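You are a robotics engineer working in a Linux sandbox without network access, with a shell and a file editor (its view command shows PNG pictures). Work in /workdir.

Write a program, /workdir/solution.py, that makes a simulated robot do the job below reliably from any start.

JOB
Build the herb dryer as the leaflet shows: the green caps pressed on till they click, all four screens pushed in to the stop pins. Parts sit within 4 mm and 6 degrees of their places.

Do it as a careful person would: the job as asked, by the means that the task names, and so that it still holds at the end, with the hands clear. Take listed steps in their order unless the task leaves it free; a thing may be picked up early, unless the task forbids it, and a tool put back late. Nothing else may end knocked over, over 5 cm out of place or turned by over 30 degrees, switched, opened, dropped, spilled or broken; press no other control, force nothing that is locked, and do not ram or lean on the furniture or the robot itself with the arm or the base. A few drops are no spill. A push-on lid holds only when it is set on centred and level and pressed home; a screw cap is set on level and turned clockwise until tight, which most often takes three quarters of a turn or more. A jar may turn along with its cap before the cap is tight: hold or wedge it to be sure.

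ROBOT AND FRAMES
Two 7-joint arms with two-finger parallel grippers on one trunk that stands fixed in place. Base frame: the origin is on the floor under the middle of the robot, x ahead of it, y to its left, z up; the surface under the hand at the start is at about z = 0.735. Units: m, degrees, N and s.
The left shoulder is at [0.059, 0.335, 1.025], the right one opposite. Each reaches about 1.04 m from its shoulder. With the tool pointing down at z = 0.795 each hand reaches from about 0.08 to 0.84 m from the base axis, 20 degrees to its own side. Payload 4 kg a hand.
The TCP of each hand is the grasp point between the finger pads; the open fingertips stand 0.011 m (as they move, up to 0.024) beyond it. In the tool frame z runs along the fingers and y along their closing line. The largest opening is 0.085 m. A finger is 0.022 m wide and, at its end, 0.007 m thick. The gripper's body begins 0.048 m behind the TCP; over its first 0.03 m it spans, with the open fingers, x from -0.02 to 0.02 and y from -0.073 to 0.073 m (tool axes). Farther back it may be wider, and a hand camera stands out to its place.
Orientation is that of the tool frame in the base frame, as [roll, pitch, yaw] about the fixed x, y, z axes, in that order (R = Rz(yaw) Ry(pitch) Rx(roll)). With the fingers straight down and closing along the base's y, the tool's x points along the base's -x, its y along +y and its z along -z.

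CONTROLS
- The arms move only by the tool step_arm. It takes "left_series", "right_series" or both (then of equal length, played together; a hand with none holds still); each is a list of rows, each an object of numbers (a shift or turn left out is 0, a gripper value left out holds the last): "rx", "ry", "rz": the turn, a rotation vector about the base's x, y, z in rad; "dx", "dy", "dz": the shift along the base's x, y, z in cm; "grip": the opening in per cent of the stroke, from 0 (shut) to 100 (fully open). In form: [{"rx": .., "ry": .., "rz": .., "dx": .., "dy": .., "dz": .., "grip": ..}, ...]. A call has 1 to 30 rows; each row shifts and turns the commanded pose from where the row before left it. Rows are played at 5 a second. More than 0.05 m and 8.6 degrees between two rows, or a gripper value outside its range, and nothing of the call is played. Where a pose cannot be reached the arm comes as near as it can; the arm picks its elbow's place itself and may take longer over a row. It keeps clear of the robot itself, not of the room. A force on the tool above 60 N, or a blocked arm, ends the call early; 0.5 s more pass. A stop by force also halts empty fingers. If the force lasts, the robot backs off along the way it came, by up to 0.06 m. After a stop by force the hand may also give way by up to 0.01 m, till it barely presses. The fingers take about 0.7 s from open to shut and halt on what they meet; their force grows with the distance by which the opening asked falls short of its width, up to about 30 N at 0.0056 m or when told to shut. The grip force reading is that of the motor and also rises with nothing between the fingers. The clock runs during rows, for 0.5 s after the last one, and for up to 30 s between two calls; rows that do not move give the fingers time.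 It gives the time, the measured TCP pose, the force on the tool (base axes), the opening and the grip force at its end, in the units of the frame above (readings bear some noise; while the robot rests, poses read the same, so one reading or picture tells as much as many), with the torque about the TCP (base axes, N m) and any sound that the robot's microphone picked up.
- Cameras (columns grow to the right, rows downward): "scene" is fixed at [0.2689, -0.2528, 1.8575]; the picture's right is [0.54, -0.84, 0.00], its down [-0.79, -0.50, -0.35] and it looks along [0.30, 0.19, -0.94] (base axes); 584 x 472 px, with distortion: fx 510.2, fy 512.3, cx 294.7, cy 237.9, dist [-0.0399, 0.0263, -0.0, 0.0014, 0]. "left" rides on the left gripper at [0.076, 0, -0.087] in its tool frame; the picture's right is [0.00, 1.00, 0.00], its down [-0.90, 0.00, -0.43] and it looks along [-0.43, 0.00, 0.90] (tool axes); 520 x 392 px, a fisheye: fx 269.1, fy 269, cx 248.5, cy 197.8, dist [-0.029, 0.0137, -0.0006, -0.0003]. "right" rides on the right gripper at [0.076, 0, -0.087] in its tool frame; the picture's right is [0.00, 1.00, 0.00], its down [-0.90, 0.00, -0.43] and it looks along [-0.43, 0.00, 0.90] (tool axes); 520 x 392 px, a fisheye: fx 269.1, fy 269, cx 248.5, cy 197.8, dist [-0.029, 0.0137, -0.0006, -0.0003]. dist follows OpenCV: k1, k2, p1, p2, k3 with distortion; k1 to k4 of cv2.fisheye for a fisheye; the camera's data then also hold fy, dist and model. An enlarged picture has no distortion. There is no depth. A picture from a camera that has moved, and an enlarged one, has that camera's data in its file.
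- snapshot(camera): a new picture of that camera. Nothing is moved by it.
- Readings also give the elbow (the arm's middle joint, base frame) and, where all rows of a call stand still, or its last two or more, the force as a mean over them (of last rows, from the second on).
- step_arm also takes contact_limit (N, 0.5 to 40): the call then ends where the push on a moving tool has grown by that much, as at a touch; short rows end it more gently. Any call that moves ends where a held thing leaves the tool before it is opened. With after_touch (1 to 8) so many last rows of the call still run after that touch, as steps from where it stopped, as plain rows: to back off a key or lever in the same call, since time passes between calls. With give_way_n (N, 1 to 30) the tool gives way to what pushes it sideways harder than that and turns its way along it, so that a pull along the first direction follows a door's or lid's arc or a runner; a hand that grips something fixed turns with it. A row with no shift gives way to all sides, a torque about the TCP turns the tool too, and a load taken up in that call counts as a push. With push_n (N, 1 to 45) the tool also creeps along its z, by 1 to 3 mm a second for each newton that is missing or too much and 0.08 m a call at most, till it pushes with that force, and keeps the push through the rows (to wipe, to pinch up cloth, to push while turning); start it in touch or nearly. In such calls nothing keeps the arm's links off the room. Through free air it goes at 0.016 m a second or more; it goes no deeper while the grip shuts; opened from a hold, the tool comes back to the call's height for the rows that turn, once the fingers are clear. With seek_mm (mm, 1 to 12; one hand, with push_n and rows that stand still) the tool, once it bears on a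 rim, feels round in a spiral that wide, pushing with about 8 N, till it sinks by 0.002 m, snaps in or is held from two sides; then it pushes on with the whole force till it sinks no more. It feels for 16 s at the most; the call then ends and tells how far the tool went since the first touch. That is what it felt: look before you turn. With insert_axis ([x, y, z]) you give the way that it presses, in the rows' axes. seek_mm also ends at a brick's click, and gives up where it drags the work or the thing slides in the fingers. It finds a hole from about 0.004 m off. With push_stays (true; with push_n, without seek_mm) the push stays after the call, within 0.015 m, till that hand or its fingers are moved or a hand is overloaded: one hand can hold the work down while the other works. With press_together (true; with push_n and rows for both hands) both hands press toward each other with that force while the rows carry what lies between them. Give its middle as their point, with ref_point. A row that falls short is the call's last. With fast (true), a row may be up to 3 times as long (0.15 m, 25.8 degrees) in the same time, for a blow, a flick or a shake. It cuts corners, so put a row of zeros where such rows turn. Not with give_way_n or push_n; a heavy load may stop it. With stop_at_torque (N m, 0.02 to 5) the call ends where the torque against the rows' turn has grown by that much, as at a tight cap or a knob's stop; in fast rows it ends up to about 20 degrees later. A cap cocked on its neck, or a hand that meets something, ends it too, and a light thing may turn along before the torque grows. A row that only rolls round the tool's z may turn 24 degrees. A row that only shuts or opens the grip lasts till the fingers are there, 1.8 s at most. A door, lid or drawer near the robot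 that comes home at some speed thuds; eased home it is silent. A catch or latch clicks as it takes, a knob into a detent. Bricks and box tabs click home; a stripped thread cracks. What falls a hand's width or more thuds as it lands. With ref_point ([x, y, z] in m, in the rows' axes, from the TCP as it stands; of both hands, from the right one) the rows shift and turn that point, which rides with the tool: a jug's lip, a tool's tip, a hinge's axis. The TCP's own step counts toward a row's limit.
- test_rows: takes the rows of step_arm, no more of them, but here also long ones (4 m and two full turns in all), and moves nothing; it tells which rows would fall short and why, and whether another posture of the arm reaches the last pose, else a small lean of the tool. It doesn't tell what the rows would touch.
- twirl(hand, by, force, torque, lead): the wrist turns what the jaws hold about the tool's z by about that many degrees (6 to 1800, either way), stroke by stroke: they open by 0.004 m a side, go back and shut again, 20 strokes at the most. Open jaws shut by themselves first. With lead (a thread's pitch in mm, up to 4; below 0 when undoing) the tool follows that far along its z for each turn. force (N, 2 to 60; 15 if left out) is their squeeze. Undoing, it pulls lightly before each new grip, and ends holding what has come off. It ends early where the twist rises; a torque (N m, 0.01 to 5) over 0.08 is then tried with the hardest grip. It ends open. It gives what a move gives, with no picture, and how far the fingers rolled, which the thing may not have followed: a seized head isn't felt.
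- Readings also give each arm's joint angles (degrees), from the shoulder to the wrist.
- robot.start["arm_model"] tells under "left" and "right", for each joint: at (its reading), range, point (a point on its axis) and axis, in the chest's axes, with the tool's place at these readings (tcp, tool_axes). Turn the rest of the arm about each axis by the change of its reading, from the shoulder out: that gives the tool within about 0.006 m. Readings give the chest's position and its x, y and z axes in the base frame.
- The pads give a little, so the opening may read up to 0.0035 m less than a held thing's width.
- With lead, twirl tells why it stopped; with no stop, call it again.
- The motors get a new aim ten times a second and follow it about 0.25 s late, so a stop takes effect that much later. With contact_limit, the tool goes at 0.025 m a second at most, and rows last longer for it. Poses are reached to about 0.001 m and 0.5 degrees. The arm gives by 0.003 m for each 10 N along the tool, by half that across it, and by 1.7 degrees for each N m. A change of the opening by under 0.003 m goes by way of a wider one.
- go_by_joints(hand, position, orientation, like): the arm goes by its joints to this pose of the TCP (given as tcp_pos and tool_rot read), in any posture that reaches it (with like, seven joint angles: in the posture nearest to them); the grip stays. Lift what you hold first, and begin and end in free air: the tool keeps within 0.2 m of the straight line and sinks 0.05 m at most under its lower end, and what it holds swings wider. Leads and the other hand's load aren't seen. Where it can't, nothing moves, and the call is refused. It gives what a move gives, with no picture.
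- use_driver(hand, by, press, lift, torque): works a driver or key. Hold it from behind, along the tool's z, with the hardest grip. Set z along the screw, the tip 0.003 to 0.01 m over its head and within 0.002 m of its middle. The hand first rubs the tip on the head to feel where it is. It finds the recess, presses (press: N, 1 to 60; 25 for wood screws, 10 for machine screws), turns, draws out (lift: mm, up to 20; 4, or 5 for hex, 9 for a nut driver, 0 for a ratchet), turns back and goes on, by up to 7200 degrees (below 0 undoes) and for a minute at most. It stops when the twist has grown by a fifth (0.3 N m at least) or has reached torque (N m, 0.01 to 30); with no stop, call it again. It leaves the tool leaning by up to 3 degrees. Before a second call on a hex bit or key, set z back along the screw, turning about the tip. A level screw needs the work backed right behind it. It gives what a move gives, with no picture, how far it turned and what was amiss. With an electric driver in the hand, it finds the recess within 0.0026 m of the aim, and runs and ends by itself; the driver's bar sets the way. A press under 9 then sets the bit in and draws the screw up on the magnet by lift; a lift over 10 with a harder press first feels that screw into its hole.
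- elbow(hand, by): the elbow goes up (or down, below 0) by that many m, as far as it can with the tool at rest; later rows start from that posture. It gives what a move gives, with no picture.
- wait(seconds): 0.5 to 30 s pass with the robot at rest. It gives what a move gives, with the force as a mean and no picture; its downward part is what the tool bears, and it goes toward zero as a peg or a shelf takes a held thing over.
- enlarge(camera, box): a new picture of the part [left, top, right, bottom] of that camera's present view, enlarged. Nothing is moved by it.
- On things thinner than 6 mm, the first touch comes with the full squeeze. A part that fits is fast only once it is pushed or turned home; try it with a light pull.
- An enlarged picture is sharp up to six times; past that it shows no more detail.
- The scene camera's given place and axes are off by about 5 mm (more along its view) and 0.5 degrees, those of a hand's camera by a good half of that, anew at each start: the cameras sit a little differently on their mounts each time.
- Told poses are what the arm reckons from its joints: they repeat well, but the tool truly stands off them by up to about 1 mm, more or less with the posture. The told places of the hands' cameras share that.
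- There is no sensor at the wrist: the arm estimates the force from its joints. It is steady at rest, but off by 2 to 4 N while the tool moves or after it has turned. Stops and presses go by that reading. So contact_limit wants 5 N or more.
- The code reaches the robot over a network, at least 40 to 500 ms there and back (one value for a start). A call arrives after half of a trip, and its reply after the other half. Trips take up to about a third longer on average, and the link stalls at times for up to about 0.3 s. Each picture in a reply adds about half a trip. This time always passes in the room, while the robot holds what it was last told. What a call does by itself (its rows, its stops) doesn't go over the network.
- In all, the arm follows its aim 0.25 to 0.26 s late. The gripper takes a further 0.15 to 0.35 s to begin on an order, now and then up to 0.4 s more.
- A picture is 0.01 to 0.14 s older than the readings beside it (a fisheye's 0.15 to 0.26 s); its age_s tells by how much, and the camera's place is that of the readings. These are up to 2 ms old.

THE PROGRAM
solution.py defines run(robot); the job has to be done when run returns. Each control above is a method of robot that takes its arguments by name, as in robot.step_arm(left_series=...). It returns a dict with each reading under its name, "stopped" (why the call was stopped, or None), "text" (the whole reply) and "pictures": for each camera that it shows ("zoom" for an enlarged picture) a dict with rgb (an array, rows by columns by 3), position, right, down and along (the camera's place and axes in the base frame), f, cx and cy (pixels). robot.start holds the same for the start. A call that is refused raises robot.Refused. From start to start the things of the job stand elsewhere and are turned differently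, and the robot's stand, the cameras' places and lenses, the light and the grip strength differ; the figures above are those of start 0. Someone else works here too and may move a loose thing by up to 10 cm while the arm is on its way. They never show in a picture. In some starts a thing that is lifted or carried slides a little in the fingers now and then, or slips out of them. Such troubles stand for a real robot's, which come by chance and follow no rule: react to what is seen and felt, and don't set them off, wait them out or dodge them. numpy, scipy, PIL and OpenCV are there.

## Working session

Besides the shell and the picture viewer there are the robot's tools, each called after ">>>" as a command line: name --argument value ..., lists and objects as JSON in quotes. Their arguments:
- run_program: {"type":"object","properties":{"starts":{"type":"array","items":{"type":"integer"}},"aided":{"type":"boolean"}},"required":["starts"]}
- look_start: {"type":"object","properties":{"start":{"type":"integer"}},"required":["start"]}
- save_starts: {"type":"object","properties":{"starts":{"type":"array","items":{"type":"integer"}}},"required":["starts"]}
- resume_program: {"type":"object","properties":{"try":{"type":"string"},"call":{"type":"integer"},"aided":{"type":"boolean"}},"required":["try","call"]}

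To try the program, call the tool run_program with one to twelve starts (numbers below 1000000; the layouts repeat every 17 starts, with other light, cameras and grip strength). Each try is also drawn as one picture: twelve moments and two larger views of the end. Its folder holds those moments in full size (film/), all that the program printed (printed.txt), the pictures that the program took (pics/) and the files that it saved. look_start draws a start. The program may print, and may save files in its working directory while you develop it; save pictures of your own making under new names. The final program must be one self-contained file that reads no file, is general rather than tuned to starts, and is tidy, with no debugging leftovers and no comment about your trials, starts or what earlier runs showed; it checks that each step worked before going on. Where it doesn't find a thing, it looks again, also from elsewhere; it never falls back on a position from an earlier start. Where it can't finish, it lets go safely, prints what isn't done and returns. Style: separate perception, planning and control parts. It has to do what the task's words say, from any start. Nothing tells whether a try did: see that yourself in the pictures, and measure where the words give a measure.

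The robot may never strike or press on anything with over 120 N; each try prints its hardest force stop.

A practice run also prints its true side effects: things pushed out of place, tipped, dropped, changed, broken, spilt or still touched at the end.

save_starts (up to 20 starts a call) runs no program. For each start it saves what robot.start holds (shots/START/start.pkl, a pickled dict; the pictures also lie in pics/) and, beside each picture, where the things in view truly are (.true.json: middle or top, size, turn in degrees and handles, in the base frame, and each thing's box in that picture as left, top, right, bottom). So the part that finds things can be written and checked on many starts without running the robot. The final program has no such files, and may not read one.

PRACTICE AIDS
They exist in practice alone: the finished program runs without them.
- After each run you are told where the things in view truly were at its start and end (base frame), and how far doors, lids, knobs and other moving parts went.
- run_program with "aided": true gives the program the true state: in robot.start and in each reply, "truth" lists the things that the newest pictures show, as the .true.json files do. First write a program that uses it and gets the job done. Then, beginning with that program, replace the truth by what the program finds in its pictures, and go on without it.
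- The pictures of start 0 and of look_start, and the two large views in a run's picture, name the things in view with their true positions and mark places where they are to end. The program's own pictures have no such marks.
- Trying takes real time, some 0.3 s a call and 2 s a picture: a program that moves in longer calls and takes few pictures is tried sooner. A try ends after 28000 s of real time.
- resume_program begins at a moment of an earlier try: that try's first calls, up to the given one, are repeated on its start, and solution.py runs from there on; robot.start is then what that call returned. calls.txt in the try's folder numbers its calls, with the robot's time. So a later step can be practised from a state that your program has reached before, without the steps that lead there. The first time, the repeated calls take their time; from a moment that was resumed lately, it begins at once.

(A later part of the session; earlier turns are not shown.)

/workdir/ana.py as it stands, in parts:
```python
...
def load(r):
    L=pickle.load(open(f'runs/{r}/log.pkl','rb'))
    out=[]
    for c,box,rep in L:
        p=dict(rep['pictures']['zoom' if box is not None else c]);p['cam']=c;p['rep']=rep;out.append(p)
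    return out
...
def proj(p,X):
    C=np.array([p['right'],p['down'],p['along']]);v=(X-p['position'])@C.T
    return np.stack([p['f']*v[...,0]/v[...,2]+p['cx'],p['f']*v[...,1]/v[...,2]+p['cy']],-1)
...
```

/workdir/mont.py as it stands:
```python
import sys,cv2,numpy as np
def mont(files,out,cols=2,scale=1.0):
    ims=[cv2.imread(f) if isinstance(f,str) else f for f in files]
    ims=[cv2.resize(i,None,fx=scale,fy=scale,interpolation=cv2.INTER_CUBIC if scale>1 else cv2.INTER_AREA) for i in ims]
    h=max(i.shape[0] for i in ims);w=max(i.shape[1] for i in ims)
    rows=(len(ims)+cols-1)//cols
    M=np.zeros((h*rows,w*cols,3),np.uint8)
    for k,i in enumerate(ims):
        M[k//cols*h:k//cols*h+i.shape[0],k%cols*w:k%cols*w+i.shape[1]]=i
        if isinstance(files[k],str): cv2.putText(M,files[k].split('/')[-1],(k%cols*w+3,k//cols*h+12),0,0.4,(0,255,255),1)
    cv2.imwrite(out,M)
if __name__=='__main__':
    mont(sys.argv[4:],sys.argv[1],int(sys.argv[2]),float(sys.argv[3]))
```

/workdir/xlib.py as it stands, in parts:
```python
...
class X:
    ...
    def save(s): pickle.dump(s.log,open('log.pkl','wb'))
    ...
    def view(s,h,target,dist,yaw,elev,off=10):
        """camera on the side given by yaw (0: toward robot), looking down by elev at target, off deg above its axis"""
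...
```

View /workdir/pics/a.png

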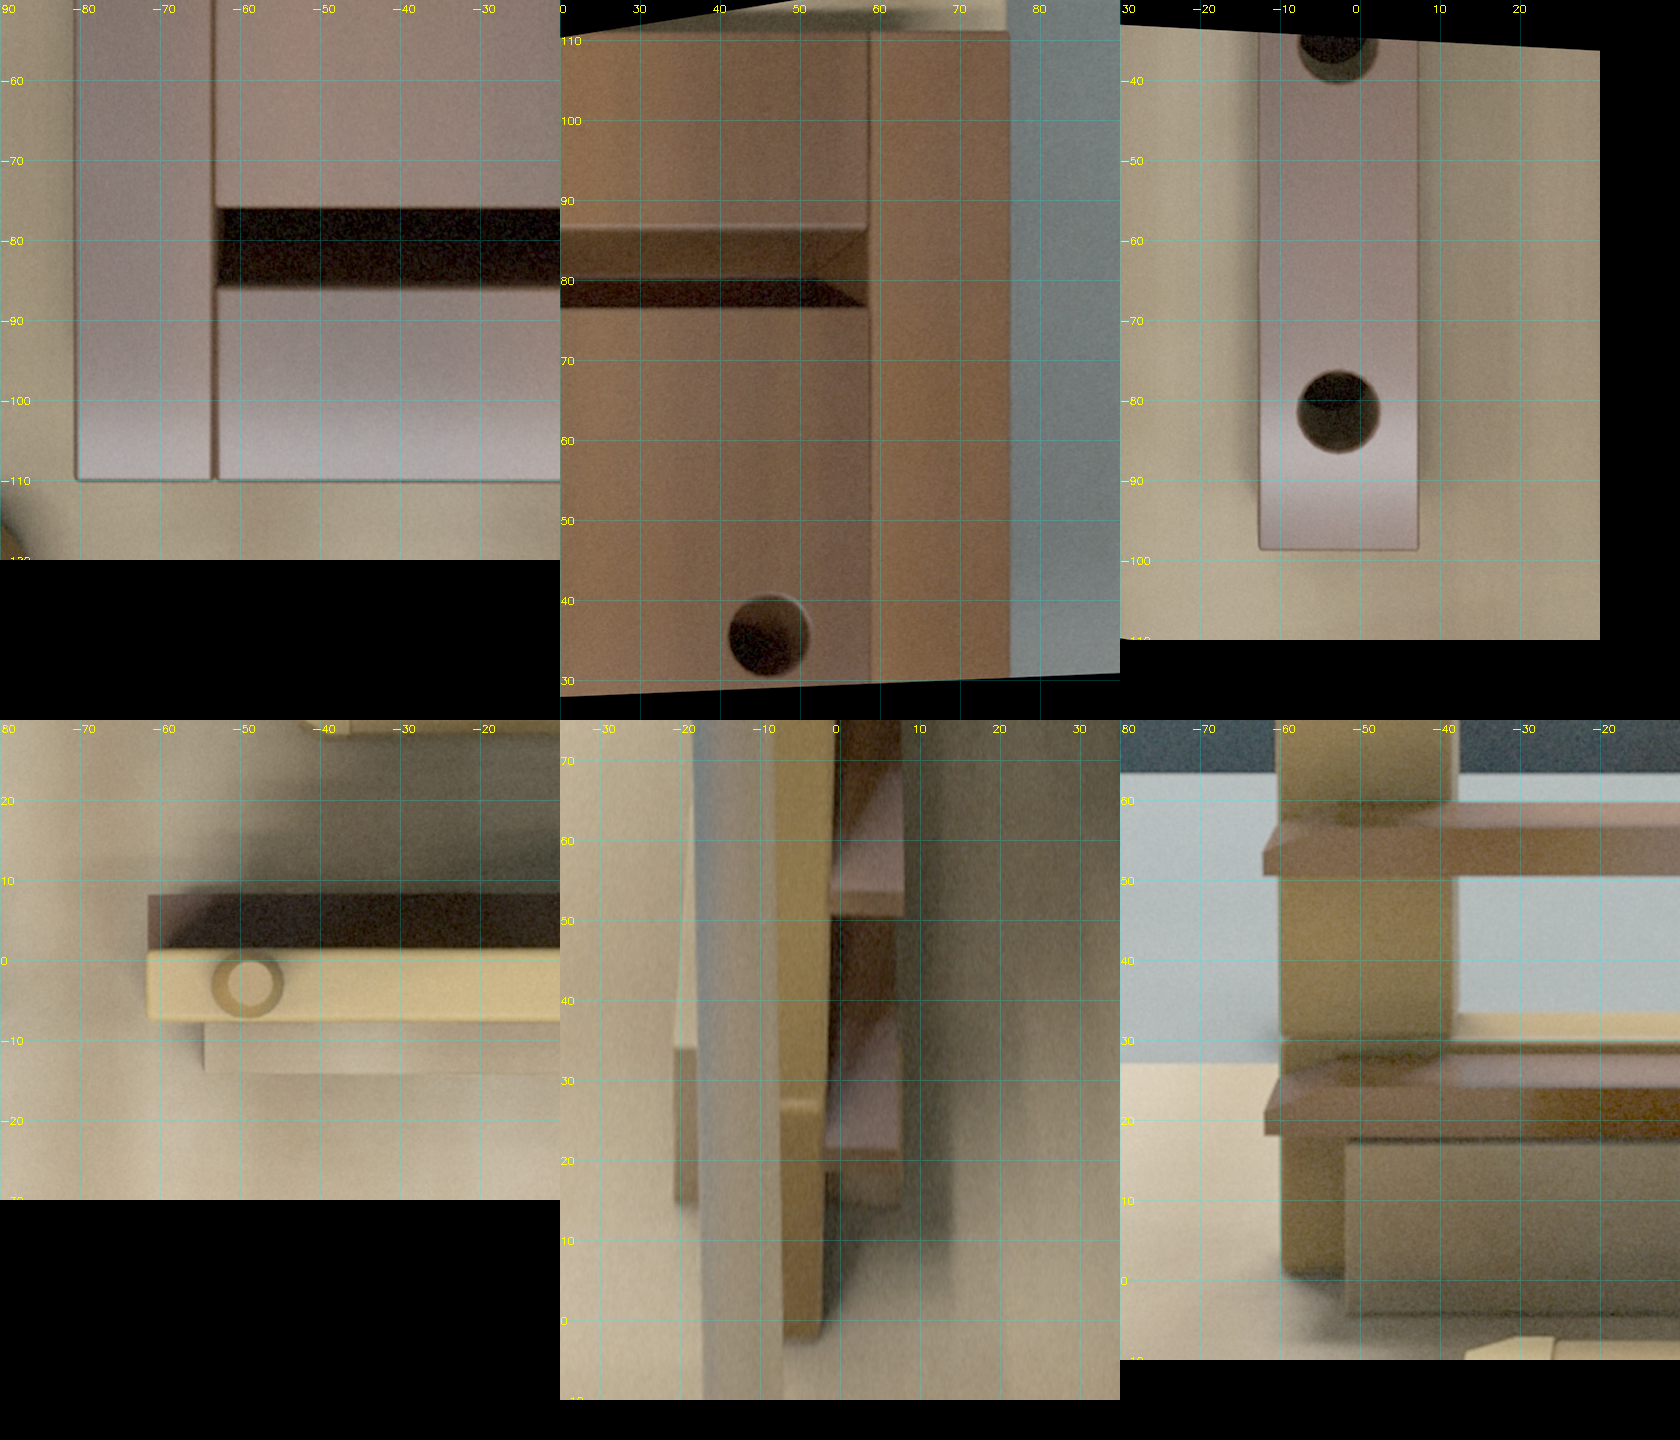

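View /workdir/pics/b.png

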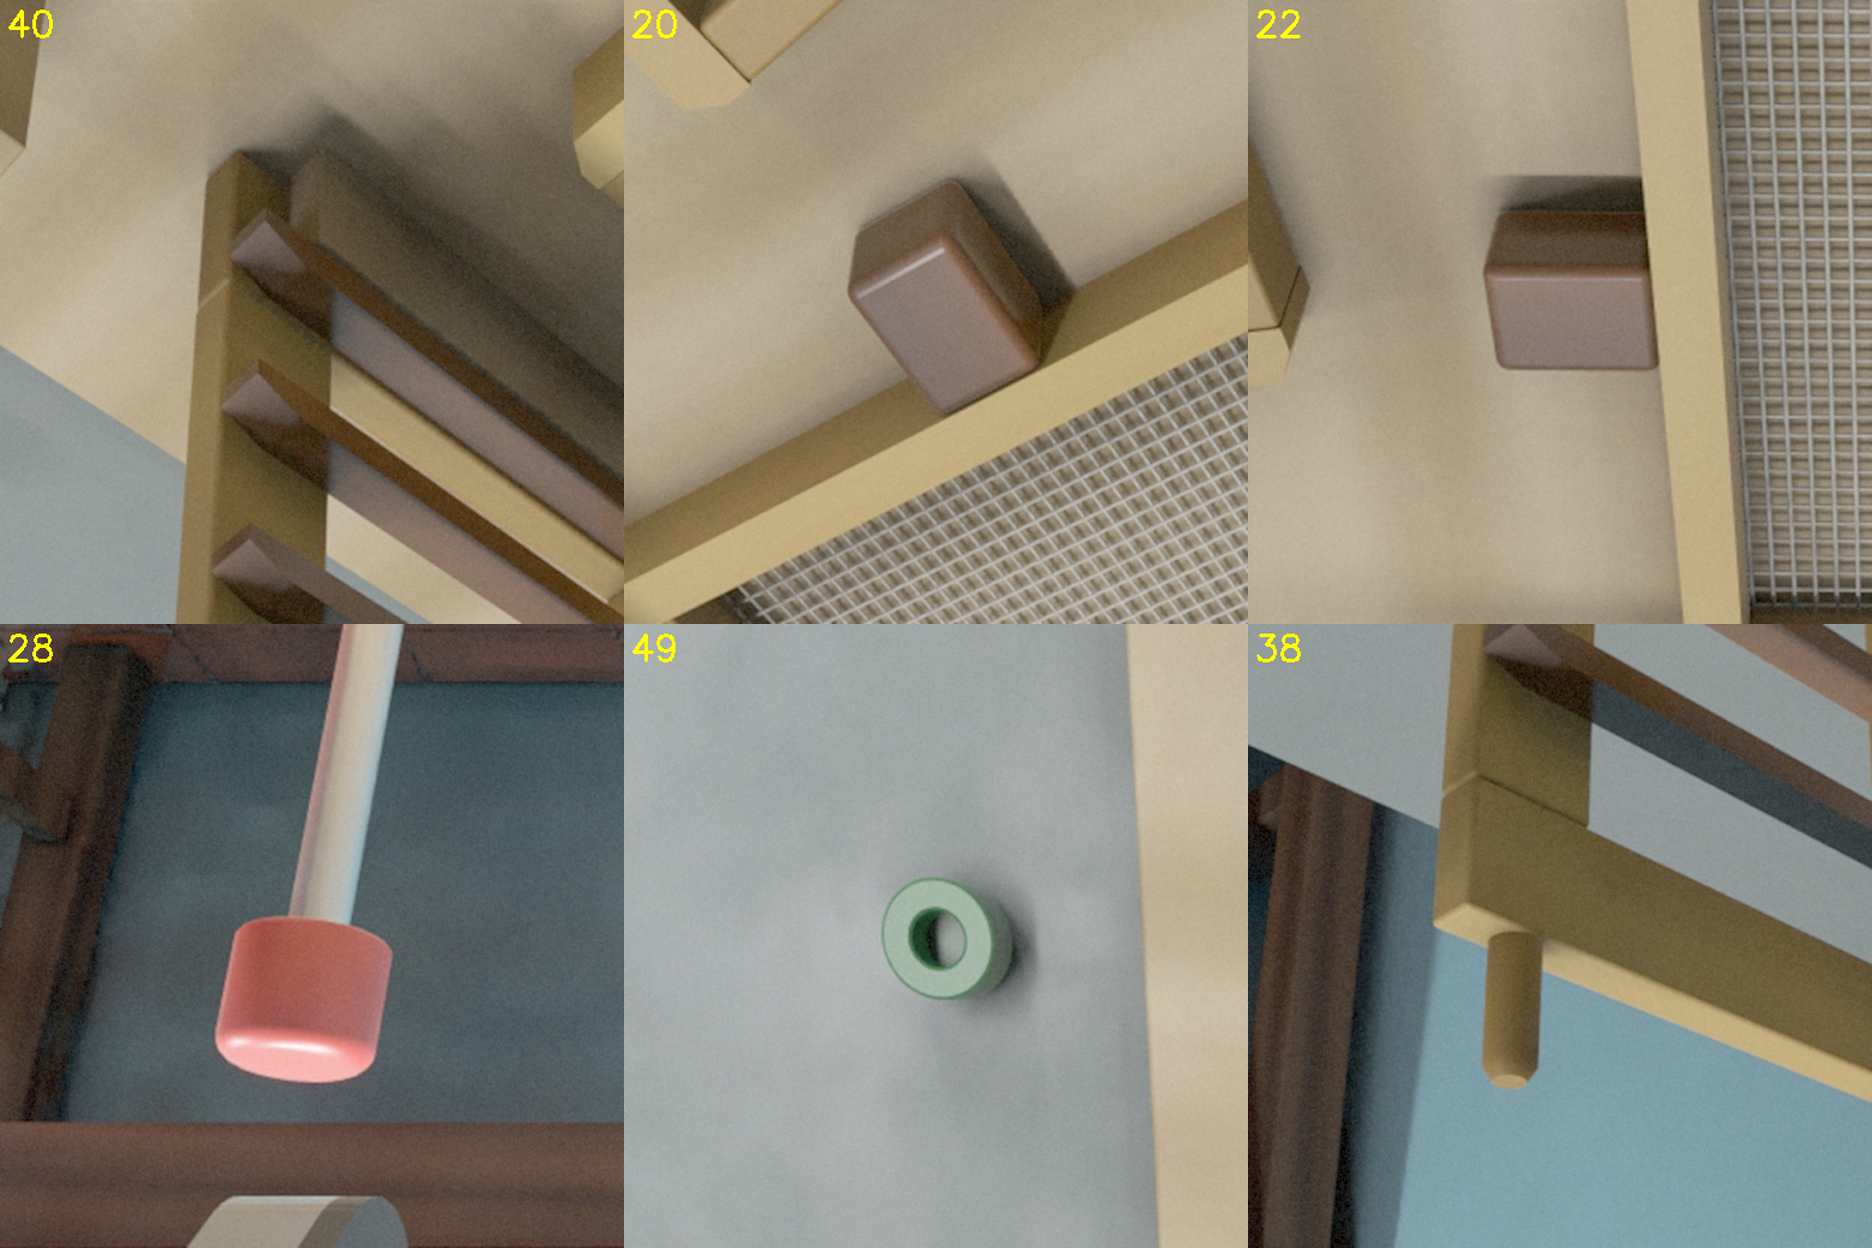

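```bash
mkdir -p /workdir/src; cd /workdir; cat > src/a_geometry.py <<'E'
"""Builds the herb dryer: side frames, top rails, caps, stop pins, then the four screens.

The file has five parts: geometry (poses and the shapes of the kit), perception (finding and
measuring parts in the hand cameras), planning (grasps, postures, free paths), control (moving
one arm) and the job itself. Poses are 4 x 4 matrices in the robot's base frame, lengths are in
metres and angles in degrees; only the tables of shapes are in millimetres.
"""
import itertools
from collections import namedtuple

import cv2
import numpy as np
from scipy.optimize import least_squares
from scipy.spatial.transform import Rotation

# ======================================================================================
# Geometry
# ======================================================================================

MM = 0.001
UP = np.array([0.0, 0.0, 1.0])
HANDS = ("left", "right")


def norm(v):
    return np.linalg.norm(v, axis=-1)


def unit(v):
    return v / np.maximum(norm(v), 1e-12)[..., None]


def shift(x=0.0, y=0.0, z=0.0):
    pose = np.eye(4)
    pose[:3, 3] = x, y, z
    return pose


def turn(axes, degrees):
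    pose = np.eye(4)
    pose[:3, :3] = Rotation.from_euler(axes, degrees, degrees=True).as_matrix()
    return pose


def inv(pose):
    return np.linalg.inv(pose)


def apply(pose, points):
    """Maps points by one pose, or a list of points by each pose of a stack."""
    offset = pose[:3, 3] if pose.ndim == 2 else pose[..., None, :3, 3]
    return np.asarray(points, float) @ np.swapaxes(pose[..., :3, :3], -1, -2) + offset


def from_twist(twist):
    """The pose for a shift and a rotation vector (rad), given as six numbers."""
    pose = shift(*twist[:3])
    pose[:3, :3] = Rotation.from_rotvec(twist[3:]).as_matrix()
    return pose


def to_twist(pose):
    return np.r_[pose[:3, 3], Rotation.from_matrix(pose[:3, :3]).as_rotvec()]


def step_between(start, end):
    """The shift and the rotation vector, in base axes, that lead from one pose to another."""
    spin = Rotation.from_matrix(end[:3, :3] @ start[:3, :3].T).as_rotvec()
    return np.r_[end[:3, 3] - start[:3, 3], spin]


def stepped(pose, step):
    """The pose after such a step."""
    result = from_twist(step) @ pose
    result[:3, 3] = pose[:3, 3] + step[:3]
    return result


def angle_between(a, b):
    return np.degrees(np.arccos(np.clip(np.sum(unit(a) * unit(b), axis=-1), -1, 1)))


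def heading(v):
    return np.degrees(np.arctan2(v[1], v[0]))


def along(point, axis):
    """A pose at the point whose z runs along the axis."""
    tilt = angle_between(axis, UP)
    return shift(*point) @ turn("ZYZ", [heading(axis), tilt, -heading(axis)])


def ring(x, y, z, radius, count=48):
    a = np.linspace(0, 2 * np.pi, count + 1)
    return np.c_[x + radius * np.cos(a), y + radius * np.sin(a), np.full(count + 1, float(z))]


def rectangle(x0, x1, y0, y1, z):
    return [(x0, y0, z), (x1, y0, z), (x1, y1, z), (x0, y1, z), (x0, y0, z)]


def lathe(x, y, profile):
    """The vertices of a turned piece with the given (radius, height) profile."""
    return np.vstack([ring(x, y, z, radius) for radius, z in profile])


def fillet(radius, z, size):
    """The profile of a rounded rim: an upper one for a size above 0, else a lower one."""
    return [(radius - abs(size) * (1 - np.cos(a)), z - size * (1 - np.sin(a)))
            for a in np.linspace(0, np.pi / 2, 6)]


class Shape:
    """A rigid form. Its volume is made of boxes (x0, x1, y0, y1, z0, z1) and upright rods
    (x, y, z0, z1, radius); it is recognised by sharp edges and by the outlines of round pieces."""

    def __init__(self, name, boxes=(), rods=(), edges=(), rounds=()):
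        self.name = name
        self.boxes = np.array(boxes, float).reshape(-1, 3, 2) * MM
        self.rods = np.array(rods, float).reshape(-1, 5) * MM
        segments = [pair for line in edges for pair in zip(line[:-1], line[1:])]
        self.segments = np.array(segments, float).reshape(-1, 2, 3) * MM
        self.rounds = [np.array(vertices, float) * MM for vertices in rounds]
        self.surface = self._surface_points(10 * MM)
        self.low, self.high = self.surface.min(0), self.surface.max(0)
        self.middle = (self.low + self.high) / 2

    def _surface_points(self, spacing):
        def span(a, b):
            return np.linspace(a, b, int(np.ceil((b - a) / spacing)) + 1)

        points = []
        for box in self.boxes:
            grid = np.stack(np.meshgrid(*[span(*ends) for ends in box]), -1).reshape(-1, 3)
            points.append(grid[np.isclose(grid[..., None], box).any((1, 2))])
        for x, y, z0, z1, radius in self.rods:
            count = max(8, int(2 * np.pi * radius / spacing))
            points += [ring(x, y, z, radius, count)[1:] for z in span(z0, z1)]
        return np.vstack(points)

    def distance(self, points):
        """The signed distance of each point from the volume."""
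        gaps = [np.abs(points - box.mean(1)) - np.ptp(box, axis=1) / 2 for box in self.boxes]
        gaps += [np.c_[norm(points[:, :2] - (x, y)) - radius,
                       np.abs(points[:, 2] - (z0 + z1) / 2) - (z1 - z0) / 2]
                 for x, y, z0, z1, radius in self.rods]
        return np.min([norm(np.maximum(g, 0)) + np.minimum(g.max(1), 0) for g in gaps], axis=0)

    def hides(self, points, eye, skin=0.25 * MM):
        """Tells for each point whether its line of sight to the eye enters the volume."""
        ray = eye - points + 1e-12
        hidden = np.zeros(len(points), bool)
        for box in self.boxes:
            t = (box + (skin, -skin) - points[..., None]) / ray[..., None]
            enter, leave = t.min(2).max(1), t.max(2).min(1)
            hidden |= (enter > 0) & (enter < np.minimum(leave, 1))
        for x, y, z0, z1, radius in self.rods:
            t = (np.array([z0 + skin, z1 - skin]) - points[:, 2:]) / ray[:, 2:]
            offset, speed = points[:, :2] - (x, y), norm(ray[:, :2])
            nearest = -np.sum(offset * ray[:, :2], axis=1) / speed ** 2
            miss = norm(offset + nearest[:, None] * ray[:, :2])
            half = np.sqrt(np.maximum((radius - skin) ** 2 - miss ** 2, 0)) / speed
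            enter = np.maximum(t.min(1), nearest - half)
            leave = np.minimum(t.max(1), nearest + half)
            hidden |= (enter > 0) & (enter < np.minimum(leave, 1))
        return hidden

    def outline(self, eye):
        """The line segments that can show as edges from the eye."""
        segments = [self.segments]
        for vertices in self.rounds:
            local = apply(inv(along(eye, vertices.mean(0) - eye)), vertices)
            flat = (1000 * local[:, :2] / local[:, 2:]).astype(np.float32)
            corners = vertices[cv2.convexHull(flat, returnPoints=False)[:, 0]]
            segments.append(np.stack([corners, np.roll(corners, -1, axis=0)], axis=1))
        return np.vstack(segments)


class Body:
    """A shape at a pose."""

    def __init__(self, shape, pose):
        self.shape, self.pose = shape, pose

    @property
    def middle(self):
        return apply(self.pose, self.shape.middle)

    @property
    def surface(self):
        return apply(self.pose, self.shape.surface)


# The base's frame lies in the middle of its top face, with x from the label to the pin holes.
BASE = Shape(
    "base", boxes=[(-78, 78, -110, 110, -26, 0)],
    edges=[rectangle(-78, 78, -110, 110, 0), rectangle(-61, 61, 76, 86, 0),
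           rectangle(-61, 61, -86, -76, 0), ring(48, 35, 0, 5), ring(48, -35, 0, 5)])

# A side frame stands on its origin, with the runners toward its +y.
RUNNER_TOPS = (26, 58, 90, 122)
FRAME = Shape(
    "side frame",
    boxes=[(-60, 60, -4, 4, 0, 30), (-60, 60, -4, 4, 143, 165), (-60, -38, -4, 4, 0, 165),
           (38, 60, -4, 4, 0, 165)] + [(-60, 60, 3, 14, z - 6, z - 3) for z in RUNNER_TOPS]
    + [(-50, 50, 3, 14, z - 6, z) for z in RUNNER_TOPS],
    rods=[(x, 0, 164, 186, 4) for x in (-48, 48)],
    edges=[[(-w, y, z0), (-w, y, z1), (w, y, z1), (w, y, z0), (-w, y, z0)]
           for y in (-4, 4) for w, z0, z1 in ((60, 0, 165), (38, 30, 143))]
    + [[(x, -4, z), (x, 4, z)] for x in (-60, 60) for z in (0, 165)]
    + [rectangle(-60, 60, 4, 14, z - 6) for z in RUNNER_TOPS]
    + [[(-60, 14, z - 6), (-60, 14, z - 3), (-50, 14, z), (50, 14, z), (60, 14, z - 3),
        (60, 14, z - 6)] for z in RUNNER_TOPS]
    + [[(-50, 4, z), (50, 4, z)] for z in RUNNER_TOPS],
    rounds=[lathe(x, 0, [(4, 165), (4, 184), (2.3, 187)]) for x in (-48, 48)])

# A rail's origin is its middle; it runs along y.
RAIL = Shape(
    "top rail", boxes=[(-10, 10, -98, 98, -6, 6)],
    edges=[rectangle(-10, 10, -98, 98, z) for z in (-6, 6)]
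    + [[(x, y, -6), (x, y, 6)] for x in (-10, 10) for y in (-98, 98)]
    + [ring(0, y, z, 5.1) for y in (-81, -35, 35, 81) for z in (-6, 6)])

# A cap's origin is its middle; its mouth faces -z.
CAP = Shape(
    "green cap", rods=[(0, 0, -9, 9, 9.5)], edges=[ring(0, 0, -9, 4.8)],
    rounds=[lathe(0, 0, fillet(9.5, -9, -0.5) + fillet(9.5, 9, 2))])

# A pin's origin is its tip.
PIN = Shape(
    "stop pin", rods=[(0, 0, 0, 176, 3.5), (0, 0, 175, 191, 9)],
    rounds=[lathe(0, 0, [(2, 0), (3.5, 3), (3.5, 175)]),
            lathe(0, 0, [(9, 175)] + fillet(9, 191, 2))])

# A screen's origin is the middle of its underside; the handle points along -x.
SCREEN_RIM = [(-50, -71), (-42, -75), (42, -75), (50, -71), (50, 71), (42, 75), (-42, 75),
              (-50, 71), (-50, -71)]
SCREEN = Shape(
    "screen",
    boxes=[(-50, -41, -72, 72, 0, 16), (41, 50, -72, 72, 0, 16), (-43, 43, -75, -66, 0, 16),
           (-43, 43, 66, 75, 0, 16), (-43, 43, -68, 68, 0, 2), (-74, -49, -8.5, 8.5, 0, 16)],
    edges=[[(x, y, z) for x, y in SCREEN_RIM] for z in (0, 16)]
    + [rectangle(-41, 41, -66, 66, 16)],
    rounds=[np.vstack([lathe(x, y, fillet(1.5, 0, -1.5) + fillet(1.5, 16, 1.5))[::3]
                       for x in (-72.5, -51.5) for y in (-7, 7)])])
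E
cat > src/b_fit.py <<'E'


# ======================================================================================
# Perception
# ======================================================================================

Fit = namedtuple("Fit", "pose support information")


class View:
    """An undistorted picture, the camera's pose and the gripper that stands in it."""

    def __init__(self, picture, pose, gripper):
        self.rgb = np.asarray(picture["rgb"], np.float32)
        self.focal, self.centre = picture["f"], np.array([picture["cx"], picture["cy"]])
        self.size = np.array(self.rgb.shape[1::-1])
        self.pose, self.gripper = pose, gripper
        self._slopes = {}

    @property
    def eye(self):
        return self.pose[:3, 3]

    def project(self, points):
        local = apply(inv(self.pose), points)
        return self.focal * local[..., :2] / np.maximum(local[..., 2:], 1e-3) + self.centre

    def contains(self, pixels, border=3):
        return np.all((pixels > border) & (pixels < self.size - 1 - border), axis=-1)

    def sees(self, points, bodies):
        """Tells which points are in the picture and hidden by neither the bodies nor the hand."""
        seen = self.contains(self.project(points))
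        for body in [*bodies, self.gripper]:
            to_body = inv(body.pose)
            seen[seen] = ~body.shape.hides(apply(to_body, points[seen]), apply(to_body, self.eye))
        return seen

    def slopes(self, blur):
        """Relative contrast of brightness and of two colour differences, along columns and rows."""
        if blur not in self._slopes:
            mix = np.array([[1, 1, 1], [3, -3, 0], [1.5, 1.5, -3]], np.float32) / 3
            image = cv2.GaussianBlur(self.rgb @ mix.T, (0, 0), blur)
            level = cv2.GaussianBlur(image[..., 0], (0, 0), 4 * blur + 4)[..., None] + 15
            gain = 2.5 * np.hypot(blur, 1) / 8 / level
            self._slopes[blur] = [(cv2.Sobel(image, -1, *order) * gain).astype(np.float32)
                                  for order in ((1, 0), (0, 1))]
        return self._slopes[blur]


def sample(image, pixels):
    pixels = pixels.astype(np.float32)
    return cv2.remap(image, pixels[..., 0], pixels[..., 1], cv2.INTER_CUBIC)


class EdgeProbes:
    """Short scans across the edges that a body should show, `reach` to either side.

    points: where each scan crosses its edge; normals: the direction in space that it measures;
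    pixel: what one pixel spans there; response: the edge strength (0 to 1) along the scan."""

    STEPS = 24

    def __init__(self, body, views, others, reach):
        scans = [self._scan(body, view, others, reach) for view in views]
        self.points, self.normals, self.pixel, self.step, self.response = (
            np.concatenate(column) for column in zip(*scans))

    def _scan(self, body, view, others, reach):
        ends = apply(body.pose, body.shape.outline(apply(inv(body.pose), view.eye)))
        runs = ends[:, 1] - ends[:, 0]
        sight = unit(ends.mean(1) - view.eye)
        spans = np.r_[0, np.cumsum(norm(np.cross(runs, sight)) + 1e-9)]
        marks = np.arange(0.0003, spans[-1], np.clip(spans[-1] / 500, 0.0006, 0.002))
        place = np.interp(marks, spans, np.arange(len(spans)))
        index = place.astype(int)
        points = ends[index, 0] + (place - index)[:, None] * runs[index]
        seen = view.sees(points, [body, *others])
        points, tangents = points[seen], unit(runs[index[seen]])
        if not len(points):
            return points, points, np.zeros(0), np.zeros(0), np.zeros((0, 2 * self.STEPS + 1))
        normals = unit(np.cross(tangents, points - view.eye))
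        pixels = view.project(points)
        lengthwise = unit(view.project(points + 1e-4 * tangents) - pixels)
        across = lengthwise[:, ::-1] * (1, -1)
        scale = np.sum((view.project(points + 1e-4 * normals) - pixels) * across, axis=1) / 1e-4
        pixel = 1 / np.abs(scale)
        step = np.maximum(reach, 3 * pixel) / self.STEPS
        offsets = np.outer(step * scale, np.arange(-self.STEPS, self.STEPS + 1))
        scan = pixels[:, None] + offsets[..., None] * across[:, None]
        blur = 0.9 * 2 ** np.clip(np.round(np.log2(np.median(step / pixel))), 0, 3)
        slope = np.stack([sample(image, scan) for image in view.slopes(blur)], axis=-1)
        strength = np.maximum(norm(np.einsum("nkcd,nd->nkc", slope, across))
                              - norm(np.einsum("nkcd,nd->nkc", slope, lengthwise)), 0)
        return points, normals, pixel, step, strength / (strength + 0.15)

    def jacobian(self, frame):
        """How far each edge moves along its normal for a twist of the body about the frame."""
        normals = self.normals @ frame[:3, :3]
        return np.c_[normals, np.cross(apply(inv(frame), self.points), normals)]

    def best_twist(self, frame, spread):
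        """Searches the twists within the spread for the one that lays most edges on edges."""
        rng = np.random.default_rng(0)
        moves = (self.jacobian(frame) / self.step[:, None]).astype(np.float32)
        rows = np.arange(len(moves))
        best = np.zeros((1, 6))
        for width, blur in ((1.0, 3.0), (0.4, 2.0), (0.2, 1.2), (0.1, 0.8), (0.04, 0.8)):
            response = cv2.GaussianBlur(self.response, (15, 1), blur)
            response[:, 0] = response[:, -1] = response.mean(1)
            twists = best[rng.integers(len(best), size=1500)]
            twists = np.vstack([best, twists + rng.normal(size=twists.shape) * spread * width])
            columns = (twists.astype(np.float32) @ moves.T + self.STEPS + 0.5).astype(np.int32)
            score = response[rows, np.clip(columns, 0, 2 * self.STEPS)].mean(1)
            score -= 0.001 * np.sum((twists / spread) ** 2, axis=1)
            best = twists[np.argsort(-score)[:25]]
        return best[0]

    def nearest_edges(self):
        """The offset and the strength of the clearest edge near the middle of each scan."""
        before, here, after = self.response[:, :-2], self.response[:, 1:-1], self.response[:, 2:]
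        columns = np.arange(1 - self.STEPS, self.STEPS)
        peaks = np.where((here > before) & (here >= after), here, 0)
        best = np.argmax(peaks / (1 + (2.5 * columns / self.STEPS) ** 2), axis=1)
        at = np.arange(len(best)), best
        between = (after[at] - before[at]) / np.maximum(2 * here[at] - before[at] - after[at], 1e-6)
        return (columns[best] + np.clip(between / 2, -1, 1)) * self.step, peaks[at]


def leeway(mm, degrees):
    """The spread of a twist: shifts along and turns about a frame's three axes."""
    return np.r_[np.ones(3) * mm * MM, np.ones(3) * np.radians(degrees)]


def fit_body(body, views, others, spread, frame=None):
    """Moves a body, by about the spread at most, till its edges lie on those in the views.

    The spread is taken about the frame (the body's own if left out); the other bodies may hide
    edges. The result's support is the share of the expected edges that were found."""
    frame = body.pose if frame is None else frame
    twist, information, support = np.zeros(6), np.zeros((6, 6)), 0.0

    def moved():
        return Body(body.shape, frame @ from_twist(twist) @ inv(frame) @ body.pose)

    def probe(reach):
        return EdgeProbes(moved(), views, others, reach)

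    probes = probe(MM)
    if len(probes.points) < 20:
        return Fit(body.pose, 0.0, information)
    reach = np.clip(2.5 * np.percentile(norm(probes.jacobian(frame) * spread), 80), 2 * MM, 0.04)
    search = spread
    while reach > 1.9 * MM and len((probes := probe(reach)).points) >= 20:
        twist = to_twist(from_twist(probes.best_twist(frame, search)) @ from_twist(twist))
        reach, search = reach / 3, search / 3
    for reach in (2 * MM, 1.2 * MM, 0.8 * MM, 0.8 * MM):
        probes = probe(reach)
        if len(probes.points) < 20:
            return Fit(body.pose, 0.0, information)
        offsets, strength = probes.nearest_edges()
        jacobian, change = probes.jacobian(frame), np.zeros(6)
        noise = np.hypot(0.4 * probes.pixel, 0.12 * MM)
        for slack in (3.0, 2.0, 1.5, 1.5):
            misfit = (offsets - jacobian @ change) / (slack * noise)
            weights = strength ** 2 / (1 + misfit ** 2) / noise ** 2 * 0.2
            information = jacobian.T @ (weights[:, None] * jacobian)
            change = np.linalg.solve(information + np.diag(spread ** -2),
                                     jacobian.T @ (weights * offsets) - twist / spread ** 2)
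        twist = to_twist(from_twist(change) @ from_twist(twist))
        support = np.mean((strength > 0.3) & (np.abs(offsets - jacobian @ change) < 2.5 * noise))
    return Fit(moved().pose, support, information)
E
cat > dev.py <<'E'
import glob,time
from ana import *
for f in sorted(glob.glob('/workdir/src/*.py')): exec(compile(open(f).read(),f,'exec'))
def told(p):
    T=np.eye(4);T[:3,:3]=Rotation.from_matrix(np.array([p['right'],p['down'],p['along']]).T).as_matrix();T[:3,3]=p['position'];return T
FAR=Body(CAP,shift(9,9,9))
def draw(view,bodies,others=(),s=2,gamma=0.7,text=''):
    im=(255*(view.rgb[...,::-1]/255)**gamma).astype(np.uint8);im=cv2.resize(im,None,fx=s,fy=s,interpolation=cv2.INTER_CUBIC)
    for b in bodies:
        pr=EdgeProbes(b,[view],[o for o in others if o is not b],0.001)
        if not len(pr.points): continue
        o,st=pr.nearest_edges();ok=(st>0.3)&(np.abs(o)<2.5*np.hypot(0.4*pr.pixel,0.00012))
        for u,k in zip((view.project(pr.points)+0.5)*s-0.5,ok): cv2.circle(im,tuple(int(round(a*16)) for a in u),16,(0,255,0) if k else (0,0,255),-1,cv2.LINE_AA,4)
    cv2.putText(im,text,(5,25),0,0.7,(0,255,255),2)
    return im
def pp(T): return f"{np.round(T[:3,3]*1000,2)} {np.round(Rotation.from_matrix(T[:3,:3]).as_euler('xyz',degrees=True),2)}"
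E
cat > t1.py <<'E'
from dev import *
L=load('005_start0')
groups=[[0,1,2,3,4],[6,7,8,9,10],[11],[12]]
B0=shift(0.621,-0.084,0.77)
fits=[];ims=[]
for g in groups+[[0],[6]]:
    V=[View(L[i],told(L[i]),FAR) for i in g];t=time.time()
    f=fit_body(Body(BASE,B0),V,[],leeway(4,0.7));print(g,pp(f.pose),f.support,time.time()-t, np.sqrt(np.diag(inv(f.information)))*[1e3,1e3,1e3,57,57,57])
    fits.append((V[0].pose,f));ims.append(draw(V[0],[Body(BASE,f.pose)],s=1.5))
def res(x):
    D=from_twist(x[:6]);B=B0@from_twist(np.r_[x[6:9],0,0,x[9]]);r=[x[:6]/leeway(3,0.4)]
    for C,f in fits[:4]:
        e=to_twist(inv(B)@C@D@inv(C)@f.pose);cov=inv(f.information)+np.diag(leeway(0.3,0.05)**2)
        r.append(np.linalg.cholesky(inv(cov)).T@e)
    return np.concatenate(r)
s=least_squares(res,np.zeros(10),x_scale=1e-3);print(pp(from_twist(s.x[:6])),s.x[6:]*1e3,s.fun.reshape(-1,6))
D=from_twist(s.x[:6]);np.save('D.npy',D)
for C,f in fits: print(pp(C@D@inv(C)@f.pose))
mont(ims[:4],'pics/a.png',2)
E
python3 t1.py
```

```text
[0, 1, 2, 3, 4] [618.44 -84.08 771.09] [ 0.1  -0.53  0.09] 0.8585774058577406 0.7355551719665527 [0.045  0.0439 0.0606 0.069  0.0816 0.0226]
[6, 7, 8, 9, 10] [617.67 -83.97 769.63] [ 0.   -0.39  0.07] 0.8690476190476191 0.5433082580566406 [0.0569 0.0418 0.0591 0.0493 0.0392 0.0342]
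[11] [619.59 -81.75 770.73] [-0.28 -0.    0.11] 0.9223744292237442 0.1892998218536377 [0.0943 0.0489 0.1402 0.1022 0.1819 0.0475]
[12] [621.8  -82.77 770.44] [ 0.21  0.51 -0.05] 0.9414414414414415 0.20534348487854004 [0.0895 0.0913 0.1219 0.1521 0.1724 0.0473]
[0] [618.4  -84.53 771.25] [ 0.15 -0.76 -0.05] 0.9834834834834835 0.19387102127075195 [0.0869 0.0915 0.1186 0.1521 0.1773 0.047 ]
[6] [617.33 -84.29 770.52] [ 0.03 -0.26 -0.04] 0.9625212947189097 0.17027831077575684 [0.0995 0.0893 0.1085 0.1107 0.0743 0.0664]
[0.63 2.59 2.79] [ 0.4  -0.03  0.01] [-0.8693  0.477  -1.0983  0.6532] [[ 0.2114  0.8649  0.9307  1.0053 -0.0662  0.0336]
 [ 0.0156  0.0178  0.9108  0.9501 -1.2999  0.5562]
 [-0.2487  0.2995 -0.2599 -0.1064  0.2249  0.1304]
 [-0.1475 -0.5692  0.4107  1.0309  0.179   0.5508]
 [ 0.3828  0.2513 -1.0927  1.7279  0.6626 -1.5115]]
[620.1  -83.55 769.17] [ 0.08 -0.13  0.07]
[620.05 -83.43 768.83] [-0.    0.01  0.05]
[620.09 -83.71 769.11] [0.12 0.01 0.08]
[620.26 -83.58 768.51] [ 0.3   0.11 -0.07]
[620.06 -84.   769.33] [ 0.13 -0.35 -0.08]
[619.73 -83.75 769.72] [ 0.02  0.14 -0.06]
```

View /workdir/pics/a.png

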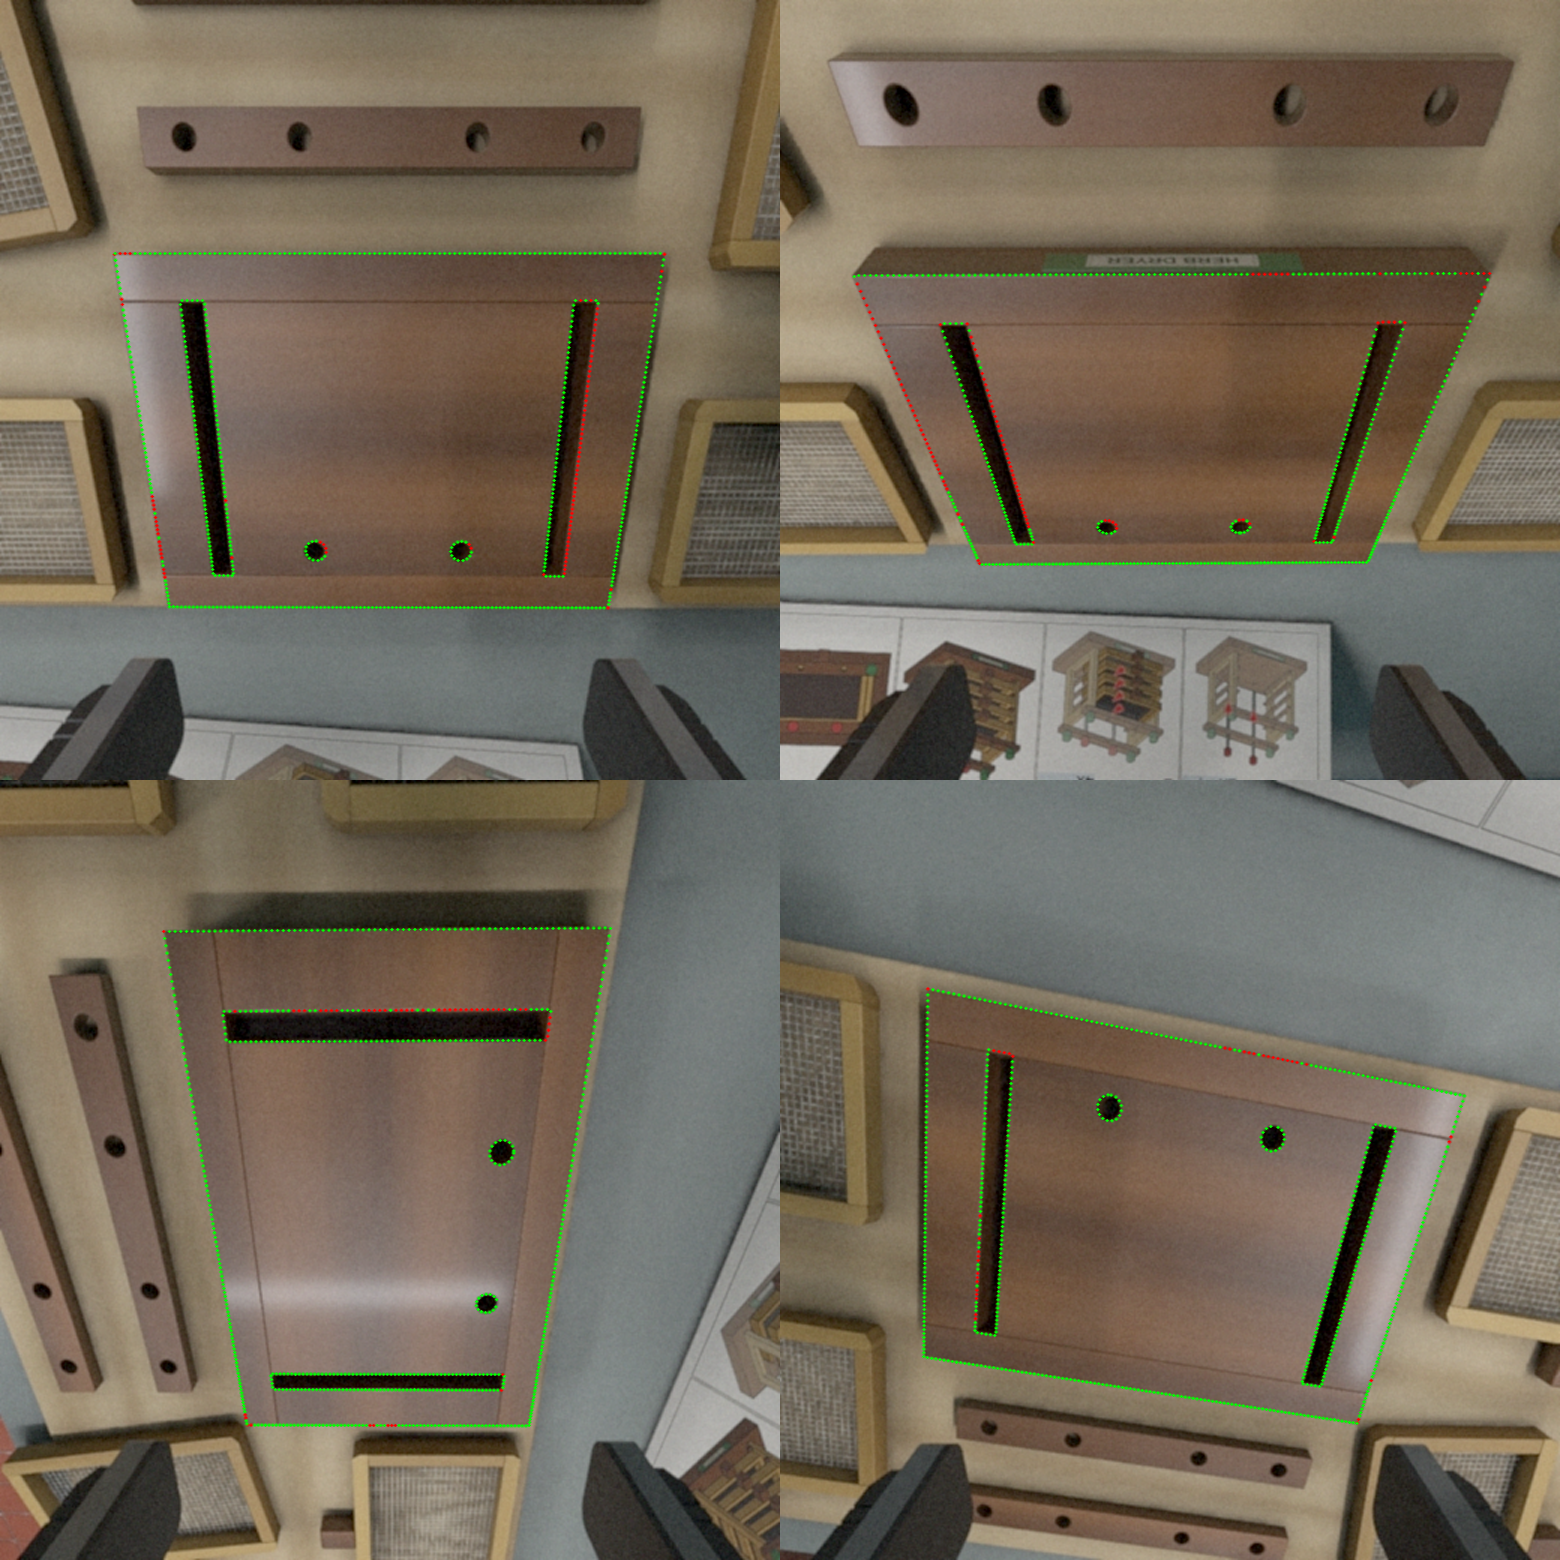

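```bash
cd /workdir; cat > t2.py <<'E'
from dev import *
L=load('005_start0');D=np.load('D.npy')
V=[View(p,told(p)@D,FAR) for p in L]
def go(shape,T,groups,sp,show):
    ims=[]
    for g in groups:
        t=time.time();f=fit_body(Body(shape,T),[V[i] for i in g],[],sp);print(shape.name,g,pp(f.pose),round(f.support,2),round(time.time()-t,2))
        ims+=[draw(V[i],[Body(shape,f.pose)],s=1.25,text=str(i)) for i in g if i in show]
    return ims
a=go(FRAME,shift(0.631,-0.421,0.744),[[23,24,25,26],[30,31,32,33],[37,38,39,40],[41,42,43,44],[45,46,47,48]],leeway(2,1),[24,26,33,38,40,42,44,46,31])
mont(a,'pics/a.png',3)
b=go(RAIL,shift(0.501,-0.084,0.75),[[14,15,16],[5],[13]],leeway(2,1),[16,13])
b+=go(SCREEN,shift(0.65,-0.299,0.744),[[17,18],[19,20],[21,22]],leeway(2,1),[17,20,22,19])
b+=go(PIN,shift(0.515,-0.425,0.744),[[27,28,29],[34,35,36]],leeway(2,1),[28,36])
b+=go(CAP,shift(0.563,-0.517,0.744)@turn('x',180),[[49]],leeway(2,1),[49])
mont(b,'pics/b.png',3)
E
python3 t2.py
```

```text
side frame [23, 24, 25, 26] [ 630.86 -422.33  746.16] [-0.89 -0.11  0.2 ] 0.55 1.08
side frame [30, 31, 32, 33] [ 630.53 -425.17  744.52] [-0.04 -0.17  1.06] 0.63 0.86
side frame [37, 38, 39, 40] [ 633.35 -426.29  742.68] [-1.83 -0.42  0.72] 0.6 0.93
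side frame [41, 42, 43, 44] [ 632.7  -423.7   743.51] [-1.25 -0.4  -0.1 ] 0.6 0.65
side frame [45, 46, 47, 48] [ 630.4  -424.66  748.64] [-1.68  0.11 -0.1 ] 0.61 0.63
top rail [14, 15, 16] [500.05 -83.6  749.32] [ 0.45 -1.06 -0.03] 0.93 0.31
top rail [5] [499.16 -83.44 747.95] [-0.35 -0.65  0.12] 0.97 0.26
top rail [13] [498.64 -84.21 748.1 ] [-0.4   0.01  0.16] 0.97 0.31
screen [17, 18] [ 649.02 -298.37  744.24] [0.1  0.29 0.02] 0.92 0.35
screen [19, 20] [ 649.04 -298.01  743.18] [-0.1   0.11  0.07] 0.92 0.37
screen [21, 22] [ 649.43 -298.34  744.09] [0.09 0.18 0.07] 0.87 0.34
stop pin [27, 28, 29] [ 515.65 -423.18  743.75] [ 1.05 -0.89 -0.23] 0.76 0.61
stop pin [34, 35, 36] [ 515.54 -424.07  744.23] [ 0.19 -0.55 -0.  ] 0.71 0.74
green cap [49] [ 562.94 -516.65  744.35] [179.61  -0.1    0.01] 0.95 0.17
```

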